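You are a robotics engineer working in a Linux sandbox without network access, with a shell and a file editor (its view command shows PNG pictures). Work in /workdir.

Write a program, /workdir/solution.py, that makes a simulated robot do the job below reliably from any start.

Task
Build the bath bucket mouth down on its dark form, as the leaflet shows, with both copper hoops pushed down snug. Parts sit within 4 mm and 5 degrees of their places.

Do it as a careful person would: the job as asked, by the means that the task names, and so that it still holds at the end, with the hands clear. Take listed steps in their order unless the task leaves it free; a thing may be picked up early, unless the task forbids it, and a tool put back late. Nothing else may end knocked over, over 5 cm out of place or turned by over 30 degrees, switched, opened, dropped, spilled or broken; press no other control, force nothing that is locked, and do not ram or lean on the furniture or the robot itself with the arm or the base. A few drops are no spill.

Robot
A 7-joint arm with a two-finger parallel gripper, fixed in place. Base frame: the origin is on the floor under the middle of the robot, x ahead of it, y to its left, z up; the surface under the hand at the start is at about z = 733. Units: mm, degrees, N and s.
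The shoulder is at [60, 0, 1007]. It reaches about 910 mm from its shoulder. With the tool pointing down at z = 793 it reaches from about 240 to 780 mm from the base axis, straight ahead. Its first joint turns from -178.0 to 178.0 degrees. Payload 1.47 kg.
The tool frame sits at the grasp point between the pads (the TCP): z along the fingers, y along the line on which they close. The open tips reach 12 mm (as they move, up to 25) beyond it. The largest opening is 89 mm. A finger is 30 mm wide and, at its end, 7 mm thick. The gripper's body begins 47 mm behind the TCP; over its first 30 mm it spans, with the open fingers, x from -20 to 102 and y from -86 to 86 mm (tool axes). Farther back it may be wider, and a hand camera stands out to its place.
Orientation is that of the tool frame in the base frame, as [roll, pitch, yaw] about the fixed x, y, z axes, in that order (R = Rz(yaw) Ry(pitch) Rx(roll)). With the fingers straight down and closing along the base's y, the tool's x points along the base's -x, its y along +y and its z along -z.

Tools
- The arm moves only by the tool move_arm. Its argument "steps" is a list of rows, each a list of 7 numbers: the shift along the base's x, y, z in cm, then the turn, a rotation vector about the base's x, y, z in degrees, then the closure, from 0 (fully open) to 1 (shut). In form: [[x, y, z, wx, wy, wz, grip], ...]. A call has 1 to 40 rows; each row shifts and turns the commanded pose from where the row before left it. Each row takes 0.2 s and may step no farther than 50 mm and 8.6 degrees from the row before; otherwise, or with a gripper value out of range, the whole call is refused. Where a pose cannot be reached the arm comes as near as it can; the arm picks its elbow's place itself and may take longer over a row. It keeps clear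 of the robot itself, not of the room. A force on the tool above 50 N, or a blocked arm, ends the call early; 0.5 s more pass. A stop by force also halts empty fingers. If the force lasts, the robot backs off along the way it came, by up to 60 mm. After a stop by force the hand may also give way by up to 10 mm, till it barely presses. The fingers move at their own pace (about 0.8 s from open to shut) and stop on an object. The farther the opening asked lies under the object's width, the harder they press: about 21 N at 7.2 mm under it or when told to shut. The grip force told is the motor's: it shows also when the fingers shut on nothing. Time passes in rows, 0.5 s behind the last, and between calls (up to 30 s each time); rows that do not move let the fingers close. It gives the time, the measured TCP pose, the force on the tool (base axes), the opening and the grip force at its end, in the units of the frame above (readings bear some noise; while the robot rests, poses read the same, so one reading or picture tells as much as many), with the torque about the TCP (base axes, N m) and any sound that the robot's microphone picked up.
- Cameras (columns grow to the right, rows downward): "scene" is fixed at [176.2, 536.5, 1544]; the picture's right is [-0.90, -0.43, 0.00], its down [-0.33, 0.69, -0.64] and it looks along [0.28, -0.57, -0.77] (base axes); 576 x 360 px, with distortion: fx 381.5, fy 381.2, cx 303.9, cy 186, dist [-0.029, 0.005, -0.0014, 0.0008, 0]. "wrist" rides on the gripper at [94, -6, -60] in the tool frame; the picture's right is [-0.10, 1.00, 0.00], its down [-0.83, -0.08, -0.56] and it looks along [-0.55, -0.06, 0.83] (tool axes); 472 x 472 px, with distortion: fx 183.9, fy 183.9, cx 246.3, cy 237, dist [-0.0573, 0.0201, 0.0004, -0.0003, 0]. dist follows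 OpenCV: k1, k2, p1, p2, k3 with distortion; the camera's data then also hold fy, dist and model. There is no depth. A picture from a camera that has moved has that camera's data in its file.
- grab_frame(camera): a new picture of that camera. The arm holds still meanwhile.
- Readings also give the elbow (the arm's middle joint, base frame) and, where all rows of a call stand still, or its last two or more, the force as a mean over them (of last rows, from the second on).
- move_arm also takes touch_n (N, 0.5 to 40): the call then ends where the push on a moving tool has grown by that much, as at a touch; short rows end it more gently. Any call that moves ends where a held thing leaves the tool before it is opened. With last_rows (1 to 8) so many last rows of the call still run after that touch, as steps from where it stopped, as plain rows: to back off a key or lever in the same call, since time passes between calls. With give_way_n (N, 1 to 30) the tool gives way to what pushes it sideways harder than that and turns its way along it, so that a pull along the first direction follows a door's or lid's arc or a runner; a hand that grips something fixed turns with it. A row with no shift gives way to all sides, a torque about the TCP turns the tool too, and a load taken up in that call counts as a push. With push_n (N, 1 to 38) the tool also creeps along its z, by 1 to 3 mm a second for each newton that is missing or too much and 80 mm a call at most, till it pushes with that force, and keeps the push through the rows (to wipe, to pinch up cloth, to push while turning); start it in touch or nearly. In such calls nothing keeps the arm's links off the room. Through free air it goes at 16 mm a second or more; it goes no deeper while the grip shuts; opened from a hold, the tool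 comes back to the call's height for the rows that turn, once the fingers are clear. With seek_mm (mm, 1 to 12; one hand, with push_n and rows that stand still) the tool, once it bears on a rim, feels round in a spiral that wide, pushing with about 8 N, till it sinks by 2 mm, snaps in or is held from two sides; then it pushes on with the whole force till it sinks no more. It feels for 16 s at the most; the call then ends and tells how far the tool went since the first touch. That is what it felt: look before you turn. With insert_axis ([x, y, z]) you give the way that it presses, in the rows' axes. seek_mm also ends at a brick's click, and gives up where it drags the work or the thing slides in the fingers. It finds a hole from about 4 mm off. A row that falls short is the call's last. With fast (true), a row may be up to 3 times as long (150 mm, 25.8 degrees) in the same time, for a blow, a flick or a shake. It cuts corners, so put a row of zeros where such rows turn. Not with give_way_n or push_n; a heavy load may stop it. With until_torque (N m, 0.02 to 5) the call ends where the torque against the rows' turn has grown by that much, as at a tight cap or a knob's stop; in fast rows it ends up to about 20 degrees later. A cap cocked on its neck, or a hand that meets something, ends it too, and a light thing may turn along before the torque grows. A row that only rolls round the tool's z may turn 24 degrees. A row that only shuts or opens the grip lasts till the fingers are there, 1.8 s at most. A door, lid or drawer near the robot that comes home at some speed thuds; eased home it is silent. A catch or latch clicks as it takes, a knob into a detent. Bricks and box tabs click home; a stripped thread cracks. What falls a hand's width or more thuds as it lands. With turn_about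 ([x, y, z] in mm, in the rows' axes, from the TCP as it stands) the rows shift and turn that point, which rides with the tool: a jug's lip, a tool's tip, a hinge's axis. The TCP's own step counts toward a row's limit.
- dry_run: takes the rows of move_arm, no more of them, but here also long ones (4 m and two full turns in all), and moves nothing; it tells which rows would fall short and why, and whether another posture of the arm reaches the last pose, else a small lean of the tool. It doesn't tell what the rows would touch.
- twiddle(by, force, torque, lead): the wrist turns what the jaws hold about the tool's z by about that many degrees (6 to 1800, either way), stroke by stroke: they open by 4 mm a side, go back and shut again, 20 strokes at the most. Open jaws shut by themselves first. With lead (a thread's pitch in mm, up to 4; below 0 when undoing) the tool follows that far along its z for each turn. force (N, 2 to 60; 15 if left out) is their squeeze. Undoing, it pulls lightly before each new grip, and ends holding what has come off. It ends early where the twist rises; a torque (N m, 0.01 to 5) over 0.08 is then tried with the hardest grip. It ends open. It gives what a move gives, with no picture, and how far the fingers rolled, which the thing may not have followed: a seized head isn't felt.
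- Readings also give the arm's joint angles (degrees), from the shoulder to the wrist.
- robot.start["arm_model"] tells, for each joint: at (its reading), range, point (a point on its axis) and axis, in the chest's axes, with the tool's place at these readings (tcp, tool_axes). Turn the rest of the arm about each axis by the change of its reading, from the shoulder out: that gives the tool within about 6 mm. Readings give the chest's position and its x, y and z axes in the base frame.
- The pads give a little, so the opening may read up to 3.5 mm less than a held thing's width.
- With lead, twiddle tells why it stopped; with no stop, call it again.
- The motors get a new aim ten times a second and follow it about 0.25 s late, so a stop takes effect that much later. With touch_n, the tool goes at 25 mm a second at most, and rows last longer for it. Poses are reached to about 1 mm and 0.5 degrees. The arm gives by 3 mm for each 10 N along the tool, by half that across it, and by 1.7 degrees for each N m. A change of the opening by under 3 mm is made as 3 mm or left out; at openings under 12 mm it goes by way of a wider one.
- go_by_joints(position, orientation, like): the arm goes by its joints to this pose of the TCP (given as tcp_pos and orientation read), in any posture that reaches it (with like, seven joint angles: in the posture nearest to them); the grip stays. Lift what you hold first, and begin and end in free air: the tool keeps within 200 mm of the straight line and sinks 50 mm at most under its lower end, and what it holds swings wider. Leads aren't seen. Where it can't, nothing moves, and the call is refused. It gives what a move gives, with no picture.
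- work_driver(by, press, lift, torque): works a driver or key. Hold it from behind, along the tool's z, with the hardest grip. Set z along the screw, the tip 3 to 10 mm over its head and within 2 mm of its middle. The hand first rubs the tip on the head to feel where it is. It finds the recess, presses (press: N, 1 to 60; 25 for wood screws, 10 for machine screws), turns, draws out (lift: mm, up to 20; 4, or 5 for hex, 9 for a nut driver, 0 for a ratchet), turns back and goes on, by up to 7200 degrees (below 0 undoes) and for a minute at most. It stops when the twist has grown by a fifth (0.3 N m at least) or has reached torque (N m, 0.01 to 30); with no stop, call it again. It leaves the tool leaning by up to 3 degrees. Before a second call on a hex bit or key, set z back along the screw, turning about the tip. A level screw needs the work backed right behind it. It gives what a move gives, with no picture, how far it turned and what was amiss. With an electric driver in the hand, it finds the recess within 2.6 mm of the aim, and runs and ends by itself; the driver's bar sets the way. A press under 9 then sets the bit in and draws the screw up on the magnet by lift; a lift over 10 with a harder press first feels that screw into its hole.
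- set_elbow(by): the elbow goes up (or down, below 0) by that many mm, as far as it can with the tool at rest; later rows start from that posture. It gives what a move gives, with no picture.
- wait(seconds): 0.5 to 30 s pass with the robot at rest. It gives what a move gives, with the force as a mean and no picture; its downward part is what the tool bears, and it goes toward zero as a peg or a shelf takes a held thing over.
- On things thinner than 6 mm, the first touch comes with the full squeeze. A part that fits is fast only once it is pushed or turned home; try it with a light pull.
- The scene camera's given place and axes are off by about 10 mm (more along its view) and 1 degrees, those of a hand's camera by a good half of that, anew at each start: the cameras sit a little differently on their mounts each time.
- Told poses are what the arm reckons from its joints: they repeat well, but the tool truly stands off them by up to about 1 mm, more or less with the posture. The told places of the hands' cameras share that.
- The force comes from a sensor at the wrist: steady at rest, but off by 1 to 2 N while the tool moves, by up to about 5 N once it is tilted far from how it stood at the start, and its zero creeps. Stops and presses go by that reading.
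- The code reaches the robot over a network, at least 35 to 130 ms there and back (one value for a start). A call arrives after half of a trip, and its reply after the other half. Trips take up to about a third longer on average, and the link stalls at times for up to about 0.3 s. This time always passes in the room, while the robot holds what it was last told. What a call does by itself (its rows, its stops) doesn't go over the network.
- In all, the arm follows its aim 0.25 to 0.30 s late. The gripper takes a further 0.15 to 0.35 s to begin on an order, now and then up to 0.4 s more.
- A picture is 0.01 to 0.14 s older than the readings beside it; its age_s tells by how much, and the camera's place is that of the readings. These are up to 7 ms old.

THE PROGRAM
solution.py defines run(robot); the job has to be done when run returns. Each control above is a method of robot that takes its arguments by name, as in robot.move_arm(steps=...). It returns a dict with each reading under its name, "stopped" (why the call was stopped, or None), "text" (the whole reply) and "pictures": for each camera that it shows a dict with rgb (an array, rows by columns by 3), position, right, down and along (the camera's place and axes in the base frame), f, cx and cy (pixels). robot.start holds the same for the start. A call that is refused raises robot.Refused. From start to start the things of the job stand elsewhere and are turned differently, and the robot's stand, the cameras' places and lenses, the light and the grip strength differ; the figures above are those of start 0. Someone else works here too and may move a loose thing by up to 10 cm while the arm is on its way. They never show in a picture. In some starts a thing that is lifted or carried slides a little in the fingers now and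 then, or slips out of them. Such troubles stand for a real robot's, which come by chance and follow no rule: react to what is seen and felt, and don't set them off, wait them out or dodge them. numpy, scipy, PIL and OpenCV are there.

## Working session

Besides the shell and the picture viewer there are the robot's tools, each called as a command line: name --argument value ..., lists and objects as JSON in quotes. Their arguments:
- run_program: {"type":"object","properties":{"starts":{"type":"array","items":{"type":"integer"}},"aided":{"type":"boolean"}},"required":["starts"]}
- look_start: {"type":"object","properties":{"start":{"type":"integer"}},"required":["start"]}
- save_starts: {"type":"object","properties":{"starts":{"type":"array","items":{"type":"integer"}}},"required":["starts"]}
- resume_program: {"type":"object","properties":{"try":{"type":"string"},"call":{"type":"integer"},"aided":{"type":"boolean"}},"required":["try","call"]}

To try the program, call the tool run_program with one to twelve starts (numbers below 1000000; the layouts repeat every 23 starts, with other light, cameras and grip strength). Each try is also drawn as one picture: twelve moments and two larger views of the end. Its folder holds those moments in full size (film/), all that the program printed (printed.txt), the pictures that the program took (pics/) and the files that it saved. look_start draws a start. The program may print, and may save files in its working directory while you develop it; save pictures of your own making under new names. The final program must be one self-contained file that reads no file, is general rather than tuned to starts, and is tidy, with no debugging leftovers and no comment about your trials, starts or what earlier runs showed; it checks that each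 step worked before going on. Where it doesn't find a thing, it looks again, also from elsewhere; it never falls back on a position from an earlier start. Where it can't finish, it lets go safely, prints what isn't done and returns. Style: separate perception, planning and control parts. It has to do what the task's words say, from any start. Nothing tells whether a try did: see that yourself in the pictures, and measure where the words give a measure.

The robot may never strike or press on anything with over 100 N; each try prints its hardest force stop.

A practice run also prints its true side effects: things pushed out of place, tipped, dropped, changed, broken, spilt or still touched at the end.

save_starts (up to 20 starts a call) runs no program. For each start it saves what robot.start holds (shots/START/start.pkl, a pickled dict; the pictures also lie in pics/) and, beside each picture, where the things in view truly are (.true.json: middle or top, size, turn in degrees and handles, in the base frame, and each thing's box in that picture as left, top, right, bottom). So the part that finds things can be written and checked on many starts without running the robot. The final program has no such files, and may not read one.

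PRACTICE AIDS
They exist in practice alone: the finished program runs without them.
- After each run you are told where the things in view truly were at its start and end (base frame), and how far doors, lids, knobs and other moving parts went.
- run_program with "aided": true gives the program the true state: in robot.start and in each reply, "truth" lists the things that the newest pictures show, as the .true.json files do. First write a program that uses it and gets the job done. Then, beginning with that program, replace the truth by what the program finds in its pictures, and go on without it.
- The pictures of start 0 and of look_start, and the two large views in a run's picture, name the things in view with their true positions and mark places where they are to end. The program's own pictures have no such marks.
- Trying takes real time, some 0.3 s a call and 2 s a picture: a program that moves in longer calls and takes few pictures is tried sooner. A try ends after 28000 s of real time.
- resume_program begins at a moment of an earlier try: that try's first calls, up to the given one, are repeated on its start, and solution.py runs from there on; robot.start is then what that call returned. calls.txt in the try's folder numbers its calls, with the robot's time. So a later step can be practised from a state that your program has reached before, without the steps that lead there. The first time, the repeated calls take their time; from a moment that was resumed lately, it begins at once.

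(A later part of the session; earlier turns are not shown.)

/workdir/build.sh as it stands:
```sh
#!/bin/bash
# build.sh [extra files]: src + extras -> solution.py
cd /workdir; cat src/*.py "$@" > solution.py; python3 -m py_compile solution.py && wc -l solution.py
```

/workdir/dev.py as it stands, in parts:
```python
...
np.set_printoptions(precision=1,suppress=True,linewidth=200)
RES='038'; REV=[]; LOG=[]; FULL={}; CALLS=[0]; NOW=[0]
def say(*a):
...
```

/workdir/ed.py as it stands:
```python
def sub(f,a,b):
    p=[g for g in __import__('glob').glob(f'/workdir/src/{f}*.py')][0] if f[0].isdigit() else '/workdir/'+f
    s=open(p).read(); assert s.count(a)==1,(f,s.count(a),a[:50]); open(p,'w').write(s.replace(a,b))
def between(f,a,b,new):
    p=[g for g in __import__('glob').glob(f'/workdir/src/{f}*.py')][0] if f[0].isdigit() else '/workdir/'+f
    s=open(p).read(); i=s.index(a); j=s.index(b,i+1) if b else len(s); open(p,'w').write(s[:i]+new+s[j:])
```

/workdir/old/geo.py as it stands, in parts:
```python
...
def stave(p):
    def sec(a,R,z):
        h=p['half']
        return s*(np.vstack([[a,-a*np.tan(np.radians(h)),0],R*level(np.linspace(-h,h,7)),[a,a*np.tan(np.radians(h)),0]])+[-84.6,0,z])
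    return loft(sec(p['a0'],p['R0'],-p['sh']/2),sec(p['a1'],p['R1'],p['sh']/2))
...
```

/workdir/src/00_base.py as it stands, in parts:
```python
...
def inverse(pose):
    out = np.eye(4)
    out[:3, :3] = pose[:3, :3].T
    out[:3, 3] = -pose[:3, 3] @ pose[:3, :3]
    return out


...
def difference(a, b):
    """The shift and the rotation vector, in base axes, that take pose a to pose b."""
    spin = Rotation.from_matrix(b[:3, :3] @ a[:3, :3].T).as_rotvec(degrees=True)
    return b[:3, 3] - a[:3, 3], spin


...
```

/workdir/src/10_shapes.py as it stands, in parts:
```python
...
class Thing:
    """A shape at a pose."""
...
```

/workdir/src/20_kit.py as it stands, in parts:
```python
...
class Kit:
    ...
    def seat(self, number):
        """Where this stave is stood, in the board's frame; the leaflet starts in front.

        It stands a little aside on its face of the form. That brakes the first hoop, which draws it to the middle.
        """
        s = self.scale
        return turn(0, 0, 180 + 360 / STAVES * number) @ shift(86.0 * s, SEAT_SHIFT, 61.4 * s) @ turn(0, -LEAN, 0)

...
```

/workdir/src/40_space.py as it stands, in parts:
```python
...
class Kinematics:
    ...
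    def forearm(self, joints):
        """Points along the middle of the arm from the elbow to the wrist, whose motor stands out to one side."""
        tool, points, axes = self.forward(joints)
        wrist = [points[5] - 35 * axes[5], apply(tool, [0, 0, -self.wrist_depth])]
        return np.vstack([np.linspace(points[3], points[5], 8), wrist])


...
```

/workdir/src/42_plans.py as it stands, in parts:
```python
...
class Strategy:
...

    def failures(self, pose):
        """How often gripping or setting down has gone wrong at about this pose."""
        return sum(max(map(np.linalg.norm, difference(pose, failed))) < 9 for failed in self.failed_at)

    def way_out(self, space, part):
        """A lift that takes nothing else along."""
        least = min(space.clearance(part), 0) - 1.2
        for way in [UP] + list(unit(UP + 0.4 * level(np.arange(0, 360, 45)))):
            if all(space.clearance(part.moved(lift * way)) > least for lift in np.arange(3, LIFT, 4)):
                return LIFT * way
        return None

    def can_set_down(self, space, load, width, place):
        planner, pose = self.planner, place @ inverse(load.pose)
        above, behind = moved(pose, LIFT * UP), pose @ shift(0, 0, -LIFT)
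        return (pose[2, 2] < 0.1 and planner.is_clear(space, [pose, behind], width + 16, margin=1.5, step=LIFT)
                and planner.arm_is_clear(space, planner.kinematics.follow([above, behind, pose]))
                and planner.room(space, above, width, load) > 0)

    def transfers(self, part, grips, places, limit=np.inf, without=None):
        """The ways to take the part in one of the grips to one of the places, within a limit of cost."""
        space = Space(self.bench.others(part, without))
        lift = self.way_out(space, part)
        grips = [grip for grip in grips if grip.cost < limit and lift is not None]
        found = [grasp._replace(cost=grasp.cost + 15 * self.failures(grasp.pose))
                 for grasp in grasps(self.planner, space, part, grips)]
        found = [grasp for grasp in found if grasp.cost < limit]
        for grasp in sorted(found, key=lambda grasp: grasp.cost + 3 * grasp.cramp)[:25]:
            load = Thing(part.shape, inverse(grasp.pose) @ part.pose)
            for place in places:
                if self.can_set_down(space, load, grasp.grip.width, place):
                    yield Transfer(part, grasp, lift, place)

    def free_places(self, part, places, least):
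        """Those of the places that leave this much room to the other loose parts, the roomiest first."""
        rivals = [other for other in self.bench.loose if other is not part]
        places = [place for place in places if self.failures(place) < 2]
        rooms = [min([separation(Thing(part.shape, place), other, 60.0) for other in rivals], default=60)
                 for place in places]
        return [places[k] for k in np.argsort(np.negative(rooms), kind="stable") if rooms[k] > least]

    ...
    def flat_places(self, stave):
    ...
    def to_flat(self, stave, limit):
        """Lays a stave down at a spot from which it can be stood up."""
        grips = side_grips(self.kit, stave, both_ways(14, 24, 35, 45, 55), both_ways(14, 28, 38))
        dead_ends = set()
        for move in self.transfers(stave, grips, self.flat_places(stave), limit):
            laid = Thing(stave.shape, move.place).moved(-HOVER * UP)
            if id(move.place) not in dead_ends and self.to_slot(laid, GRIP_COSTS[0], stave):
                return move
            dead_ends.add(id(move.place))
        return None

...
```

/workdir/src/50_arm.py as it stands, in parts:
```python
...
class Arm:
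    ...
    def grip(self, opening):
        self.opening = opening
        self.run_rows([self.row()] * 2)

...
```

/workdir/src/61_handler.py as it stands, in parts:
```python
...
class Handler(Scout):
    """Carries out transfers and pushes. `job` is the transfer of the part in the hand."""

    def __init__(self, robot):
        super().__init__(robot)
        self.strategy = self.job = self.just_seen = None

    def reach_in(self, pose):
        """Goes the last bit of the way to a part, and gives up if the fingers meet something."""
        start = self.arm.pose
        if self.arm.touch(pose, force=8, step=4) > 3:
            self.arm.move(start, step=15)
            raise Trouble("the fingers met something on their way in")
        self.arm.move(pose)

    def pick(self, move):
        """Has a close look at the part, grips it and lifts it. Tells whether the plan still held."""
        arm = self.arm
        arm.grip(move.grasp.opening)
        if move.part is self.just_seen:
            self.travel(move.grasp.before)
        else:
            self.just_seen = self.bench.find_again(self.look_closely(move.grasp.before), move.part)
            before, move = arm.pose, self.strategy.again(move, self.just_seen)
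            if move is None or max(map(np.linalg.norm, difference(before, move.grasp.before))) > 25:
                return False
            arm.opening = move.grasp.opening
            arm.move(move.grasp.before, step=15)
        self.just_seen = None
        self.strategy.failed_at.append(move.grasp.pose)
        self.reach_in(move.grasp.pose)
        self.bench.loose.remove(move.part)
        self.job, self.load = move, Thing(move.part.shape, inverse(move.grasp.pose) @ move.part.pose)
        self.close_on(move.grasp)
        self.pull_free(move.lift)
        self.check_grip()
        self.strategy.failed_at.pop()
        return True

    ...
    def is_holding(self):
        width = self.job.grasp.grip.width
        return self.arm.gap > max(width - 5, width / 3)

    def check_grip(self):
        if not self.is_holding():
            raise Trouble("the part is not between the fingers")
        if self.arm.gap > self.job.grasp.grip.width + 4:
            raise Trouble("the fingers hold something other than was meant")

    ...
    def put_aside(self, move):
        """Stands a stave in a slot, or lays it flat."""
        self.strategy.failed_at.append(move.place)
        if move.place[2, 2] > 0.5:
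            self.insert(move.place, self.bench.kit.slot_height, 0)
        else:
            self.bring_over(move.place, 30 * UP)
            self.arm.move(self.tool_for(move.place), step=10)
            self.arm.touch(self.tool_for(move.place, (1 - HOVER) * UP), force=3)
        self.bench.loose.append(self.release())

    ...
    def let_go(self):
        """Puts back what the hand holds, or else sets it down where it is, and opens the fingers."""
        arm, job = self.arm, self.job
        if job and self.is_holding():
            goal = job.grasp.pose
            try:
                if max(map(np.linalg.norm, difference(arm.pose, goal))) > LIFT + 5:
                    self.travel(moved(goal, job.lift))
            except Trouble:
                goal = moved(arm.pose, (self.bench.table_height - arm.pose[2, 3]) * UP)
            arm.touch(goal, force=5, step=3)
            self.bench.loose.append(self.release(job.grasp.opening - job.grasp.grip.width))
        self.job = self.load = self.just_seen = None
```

```bash
cd /workdir && awk '$1>=439 && $1<=708' runs/038_start51/trace.txt | grep -v "load\|touch 5\|board\|review\|band" | cut -c1-130; awk '$1>=1640 && $1<=1744' runs/038_start51/trace.txt | grep  "pick " | cut -c1-130
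```

```text
 439   663 STEP stave 12
 439   663  pick [182 301  -3] h104 x-1.0 z-0.0 c35 -> [104 241  29] h90 x-1.0 z0.0
 446   677   seen 0.6 [0.4 0.1 0.5] [-0.1 -0.1 -0.6] [181 301  -3] h104 x-1.0 z-0.0
 446   677  picked False 60.1 46.68 [ 0.2  1.  -0.6]
 446   677 STEP stave 12
 446   677  pick [181 301  -3] h104 x-1.0 z-0.0 c24 -> [104 241  29] h90 x-1.0 z0.0
 454   696   touch 9.6 1.17 [ 0.1  0.3 -0.8] 
 454   696  picked True 45.6 46.68 [ 0.1  0.3 -0.8]
 462   706 STEP stave 12
 462   706  pick [104 241  25] h90 x-1.0 z-0.0 c5 -> [104 279  29] h-90 x-1.0 z0.0
 485   737   seen 0.67 [1.2 0.5 1.5] [ 0.6  0.  -0.6] [103 242  24] h89 x-1.0 z-0.0
 487   742   touch 8 1.22 [-0.2  0.7 -1.1] 
 490   748   touch 10.0 3.93 [-0.6  0.4 -1.7] 
 490   748  picked True 45.9 46.05 [-0.6  0.4 -1.7]
 491   749 STOP stopped in row 3: the held thing left the tool; the commanded pose is now the measured one [-0.2, 0.3, -1.5]
 491   749 TROUBLE a move was stopped: stopped in row 3: the held thing left the tool; the commanded pose is now the measured one
 555   826 survey 12 ['[ -56 -313    9] h-132 x-0.0 z1.0', '[-64 241   8] h-2 x-0.0 z1.0', '[105 242  25] h88 x-1.0 z0.0'] 3
 555   826 STEP stave 12
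 555   826  pick [105 242  25] h88 x-1.0 z0.0 c5 -> [104 241  29] h90 x-1.0 z0.0
 561   865   seen 0.82 [0.8 0.  0.4] [-0.   0.1 -0.2] [105 243  24] h88 x-1.0 z0.0
 566   874  picked True 45.9 46.05 [ 0.2  0.6 -0.8]
 573   883 STEP stave 12
 573   883  pick [104 242  25] h90 x-1.0 z-0.0 c5 -> [104 241  29] h90 x-1.0 z0.0
 580   892   seen 0.86 [ 1.6 -0.6  0.1] [ 0.2 -0.2  1.9] [104 242  24] h90 x-1.0 z0.0
 582   896   touch 8 1.34 [ 0.1  0.5 -0.5] 
 585   901  picked True 45.9 46.05 [ 0.5  0.6 -0.9]
 592   909 STEP stave 12
 592   909  pick [104 241  24] h90 x-1.0 z0.0 c5 -> [104 279  29] h-90 x-1.0 z0.0
 615   944   seen 0.73 [-0.9 -0.2 -0.4] [-0.   0.   1.5] [104 241  25] h90 x-1.0 z0.0
 615   944  picked False 60.5 46.05 [-0.3  0.5 -1.1]
 615   944 STEP stave 12
 615   944  pick [104 241  25] h90 x-1.0 z0.0 c5 -> [104 241  29] h90 x-1.0 z0.0
 620   954   touch 8 1.32 [ 0.5  0.4 -0.1] 
 623   960  picked True 45.6 46.05 [ 0.5  0.7 -1. ]
 628   966   touch 3 1.53 [ 0.6  0.5 -0.3] stopped in row 3: the force on
 630   969 STEP stave 12
 630   969  pick [103 241  26] h90 x-1.0 z0.0 c8 -> [104 353  50] h-90 x0.0 z1.0
 653   996   seen 0.73 [ 1.  -0.8 -0.3] [-0.1  0.9  1.7] [104 241  25] h90 x-1.0 z-0.0
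 653   996  picked False 60.5 45.25 [-0.4  0.1 -1.1]
 653   996 STEP stave 12
 653   996  pick [104 241  25] h90 x-1.0 z-0.0 c5 -> [104 241  29] h90 x-1.0 z0.0
 661  1015  picked True 45.9 46.05 [ 0.1  0.5 -0.8]
 668  1023 STEP stave 12
 668  1023  pick [104 240  25] h90 x-1.0 z-0.0 c8 -> [104 353  50] h-90 x0.0 z1.0
 691  1049   seen 0.78 [ 0.6 -0.2  0.1] [-0.4 -0.1  1.8] [104 240  24] h90 x-1.0 z0.0
 691  1049  picked False 59.5 45.25 [-0.3  0.3 -1.2]
 691  1049 STEP stave 12
 691  1049  pick [104 240  24] h90 x-1.0 z0.0 c5 -> [104 279  29] h-90 x-1.0 z0.0
 699  1065  picked True 45.9 46.05 [-0.4  0.3 -1.5]
 708  1081 STEP stave 12
 708  1081  pick [104 279  25] h-90 x-1.0 z0.0 c8 -> [104 353  50] h-90 x0.0 z1.0
1646  2528  pick [46 73 61] h-119 x0.1 z1.0 c0 -> [41 75 61] h-120 x0.1 z1.0
1677  2599  pick [108 285  24] h-93 x-1.0 z0.0 c15 -> [ 104 -167   50] h-90 x0.0 z1.0
1700  2648  pick [ 104 -167   50] h-84 x0.0 z1.0 c0 -> [-75  41  61] h-30 x0.1 z1.0
1744  2705  pick [-64 241   8] h38 x-0.0 z1.0 c0 -> [  0   0 113] h0 x0.0 z1.0
```

```bash
cd /workdir && cat src/00_base.py && grep -n "max(map(np.linalg.norm" src/*.py
```

```text
"""Builds a stave bucket mouth down on its form: bottom, twelve staves, two hoops.

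Lengths are in mm, angles in degrees and forces in N. A pose is a 4 x 4 matrix in the base frame.
"""
import collections
import functools
import itertools

import cv2
import numpy as np
from scipy import ndimage
from scipy.spatial import ConvexHull
from scipy.spatial.transform import Rotation

# ======================================================================================
# Geometry
# ======================================================================================

UP = np.array([0.0, 0.0, 1.0])


class Trouble(Exception):
    """A step did not work out."""


def unit(v):
    v = np.asarray(v, float)
    return v / np.maximum(np.linalg.norm(v, axis=-1, keepdims=True), 1e-12)


def wrap(angle, period=360.0):
    return (angle + period / 2) % period - period / 2


def heading(v):
    return float(np.degrees(np.arctan2(v[1], v[0])))


def level(angle):
    """The horizontal unit vector(s) with this heading."""
    a = np.radians(angle)
    return np.stack([np.cos(a), np.sin(a), np.zeros_like(a)], -1)


def angle_between(a, b):
    return float(np.degrees(np.arccos(np.clip(unit(a) @ unit(b), -1, 1))))


def shift(x, y, z):
    pose = np.eye(4)
    pose[:3, 3] = x, y, z
    return pose


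def turn(x, y, z):
    """The rotation by this rotation vector."""
    pose = np.eye(4)
    pose[:3, :3] = cv2.Rodrigues(np.radians([x, y, z]))[0]
    return pose


def inverse(pose):
    out = np.eye(4)
    out[:3, :3] = pose[:3, :3].T
    out[:3, 3] = -pose[:3, 3] @ pose[:3, :3]
    return out


def apply(pose, points):
    return np.asarray(points, float) @ pose[:3, :3].T + pose[:3, 3]


def frame(origin, z, x=None, y=None):
    """The pose with this z axis, and its x or y axis as near as can be to the given one."""
    z = unit(z)
    y = unit(np.cross(z, x if y is None else np.cross(y, z)))
    pose = np.eye(4)
    pose[:3] = np.column_stack([np.cross(y, z), y, z, origin])
    return pose


def difference(a, b):
    """The shift and the rotation vector, in base axes, that take pose a to pose b."""
    spin = Rotation.from_matrix(b[:3, :3] @ a[:3, :3].T).as_rotvec(degrees=True)
    return b[:3, 3] - a[:3, 3], spin


def moved(pose, offset, spin=(0, 0, 0)):
    """The pose shifted, and turned about its own origin, in base axes."""
    out = turn(*spin) @ pose
    out[:3, 3] = pose[:3, 3] + offset
    return out


def between(a, b, step, step_angle):
    """Evenly spaced poses on the straight way from a (left out) to b."""
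    offset, spin = difference(a, b)
    count = int(np.ceil(max(np.linalg.norm(offset) / step, np.linalg.norm(spin) / step_angle, 1)))
    return [moved(a, offset * k / count, spin * k / count) for k in range(1, count + 1)]


def pose_of(reading):
    pose = shift(*reading["tcp_pos"])
    pose[:3, :3] = Rotation.from_euler("xyz", reading["orientation"], degrees=True).as_matrix()
    return pose


src/42_plans.py:33:        return sum(max(map(np.linalg.norm, difference(pose, failed))) < 9 for failed in self.failed_at)
src/61_handler.py:33:            if move is None or max(map(np.linalg.norm, difference(before, move.grasp.before))) > 25:
src/61_handler.py:182:                if max(map(np.linalg.norm, difference(arm.pose, goal))) > LIFT + 5:
src/62_builder.py:80:        if score < 0.45 or max(map(np.linalg.norm, difference(seat.pose, found.pose))) > 3 or len(bench.built) > STAVES:
```

```bash
cd /workdir && python - <<'E'
from ed import *
sub('00','''def moved(pose, offset''','''def apart(a, b):
    """The distance or the angle between two poses, whichever is greater."""
    return max(map(np.linalg.norm, difference(a, b)))


def moved(pose, offset''')
sub('42','max(map(np.linalg.norm, difference(pose, failed)))','apart(pose, failed)')
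sub('61','max(map(np.linalg.norm, difference(before, move.grasp.before)))','apart(before, move.grasp.before)')
sub('61','max(map(np.linalg.norm, difference(arm.pose, goal)))','apart(arm.pose, goal)')
sub('62','max(map(np.linalg.norm, difference(seat.pose, found.pose)))','apart(seat.pose, found.pose)')
sub('42','''        places = [place for place in places if self.failures(place) < 2]
''','')
sub('61','''        self.strategy.failed_at.append(move.place)
''','')
between('42','    def failures(self','    def way_out','''    def doubt(self, pose):
        """The added cost of a pose at which gripping or setting down has gone wrong before."""
        return 15 * sum(apart(pose, failed) < 9 for failed in self.failed_at)

''')
sub('42','grasp.cost + 15 * self.failures(grasp.pose))','grasp.cost + self.doubt(grasp.pose))')
sub('42','''                if self.can_set_down(space, load, grasp.grip.width, place):''','''                if grasp.cost + self.doubt(place) < limit and self.can_set_down(space, load, grasp.grip.width, place):''')
sub('42','''        dead_ends = set()
        for move in self.transfers(stave, grips, self.flat_places(stave), limit):''','''        places, dead_ends = [place for place in self.flat_places(stave) if apart(place, stave.pose) > 15], set()
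        for move in self.transfers(stave, grips, places, limit):''')
sub('61','''        self.just_seen = None
        self.strategy.failed_at.append(move.grasp.pose)
        self.reach_in(move.grasp.pose)
        self.bench.loose.remove(move.part)
        self.job, self.load = move, Thing(move.part.shape, inverse(move.grasp.pose) @ move.part.pose)
''','''        self.job, self.just_seen = move, None
        self.reach_in(move.grasp.pose)
        self.bench.loose.remove(move.part)
        self.load = Thing(move.part.shape, inverse(move.grasp.pose) @ move.part.pose)
''')
sub('61','''        self.check_grip()
        self.strategy.failed_at.pop()
''','''        self.check_grip()
''')
sub('61','''        if job and self.is_holding():
''','''        if job:
            self.strategy.failed_at += [job.grasp.pose, job.place]
        if self.load and self.is_holding():
''')
sub('61','''`job` is the transfer of the part in the hand.''','''`job` is the transfer under way.''')
sub('61','''        """Puts back what the hand holds, or else sets it down where it is, and opens the fingers."""''','''        """Gives up a transfer: puts back what the hand holds, or else sets it down where it is."""''')
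E
grep -n "__bool__\|__len__" src/*.py; time python t.py
```

```text
0 24s B-90 ....F[u 20 b-35 r0 o9] ..S[u 8] .S[d 8] .S[u 8] .S[d 8] .F[u 0] S[u 8] .
1 4s B-60 ........S[u 8] .S[d 8] .S[d 8] .F[d 10] S[d 8] .
2 4s B60 ........S[u 8] .S[d 8] .S[d 8] .F[d 0] S[d 10] .
3 7s B60 ..........S[d 8] .PUSH[60 0 l10 g0] F[d 8] S[d 8] .
4 7s B-60 ..........F[u 28 b-45 r0 o5] S[u 8] 20 PUSH[32 -15 l20 g0] F[u 7] S[u 8] 20 
5 5s B-60 ..........F[d 0] S[d 8] .F[d 24 b-24 r-4 o14] S[d 8] 10 
6 185s B60 ........S[u 8] F[d 22 b0 r-4 o14] .S[d 8] .S[d 8] .F[d 17 b24 r0 o9] S[d 8] .
7 8s B-60 ........S[d 10] .S[d 13] .F[d 19 b-14 r-4 o14] S[d 10] .PUSH[32 16 l34 g44] S[d 10] .
8 3s B60 .........S[u 8] .S[d 13] .F[d 3] S[d 8] .
9 5s B-90 .........S[u 8] .F[d 3] S[d 10] .F[d 8] S[d 10] .
10 36s B-60 ......10 ...PUSH[30 -33 l34 g44] PUSH[47 -23 l20 g0] S[u 13] .PUSH[78 39 l20 g0] PUSH[48 55 l34 g0] F[u 7] S[u 8] .
11 7s B-60 ........S[d 6] .F[u 3] S[u 12] .F[u 3] S[u 6] .F[d 11] S[d 8] .
12 4s B60 ...........PUSH[47 23 l20 g0] S[d 11] .
13 8s B60 ........F[u 8] S[u 8] 10 F[d 8] S[d 8] .F[u 3] S[u 8] 10 F[d 7] S[d 8] .
14 3s B60 .........S[u 8] .S[u 8] .F[d 0] S[d 10] .
15 4s B60 ..........S[d 8] .F[u 6] S[u 12] .
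16 4s B-60 ........S[u 8] .S[d 13] .F[d 8] S[d 8] .F[u 5] S[u 8] .
17 6s B-60 ..........F[d 5] S[d 11] .PUSH[100 0 l27 g0] S[d 10] .
18 19s B-60 ...10 .....F[d 6] S[d 10] .F[d 26 b-35 r4 o14] S[d 12] .PUSH[40 -0 l20 g0] PUSH[20 -23 l48 g44] F[d 9] S[d 12] .
19 4s B60 ..........S[d 11] .F[d 0] S[d 8] .
20 10s B-60 F[u 24 b-55 r0 o9] ........S[d 8] .S[u 6] .F[d 0] S[d 8] .PUSH[78 40 l34 g0] F[u 11] S[u 6] .
21 5s B-60 .......10 ..F[u 0] S[u 8] 10 F[d 8] S[d 12] .
22 9s B60 .........S[u 8] 10 S[d 10] 10 PUSH[16 -8 l10 g0] F[d 0] S[d 8] .
real	3m29.878s
user	6m2.407s
sys	0m0.188s
```

```bash
cd /workdir && sed -i 's/points\[5\] - 35 \* axes/points[5] - 0 * axes/' src/40_space.py && python t.py 4 5 6 13 18 21 22 0; sed -i 's/points\[5\] - 0 \* axes/points[5] - 35 * axes/' src/40_space.py; grep -n "axes\[5\]" src/40_space.py
```

```text
4 7s B-60 ..........F[u 28 b-45 r0 o5] S[u 8] 20 PUSH[32 -15 l20 g0] F[u 7] S[u 8] 20 
5 4s B-60 ..........F[d 0] S[d 8] .F[d 24 b-24 r-4 o14] S[d 8] 10 
6 179s B60 ........S[u 8] F[d 22 b0 r-4 o14] .S[d 8] .S[d 8] .F[d 17 b24 r0 o9] S[d 8] .
13 8s B60 ........F[u 8] S[u 8] 10 F[d 8] S[d 8] .F[u 3] S[u 8] 10 F[d 7] S[d 8] .
18 18s B-60 ...10 .....F[d 6] S[d 10] .F[d 26 b-35 r4 o14] S[d 12] .PUSH[40 -0 l20 g0] PUSH[20 -23 l48 g44] F[d 9] S[d 12] .
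21 5s B-60 .......10 ..F[u 0] S[u 8] 10 F[d 8] S[d 12] .
22 9s B60 .........S[u 8] 10 S[d 10] 10 PUSH[16 -8 l10 g0] F[d 0] S[d 8] .
0 23s B-90 ....F[u 20 b-35 r0 o9] ..S[u 8] .S[d 8] .S[u 8] .S[d 8] .F[u 0] S[u 8] .
94:        wrist = [points[5] - 35 * axes[5], apply(tool, [0, 0, -self.wrist_depth])]
```

```bash
cd /workdir && sed -i "s/RES='038'/RES='039'/" dev.py && ./build.sh dev.py && python -c "import solution" && cp -r src old/src_039
```

```text
2385 solution.py
```

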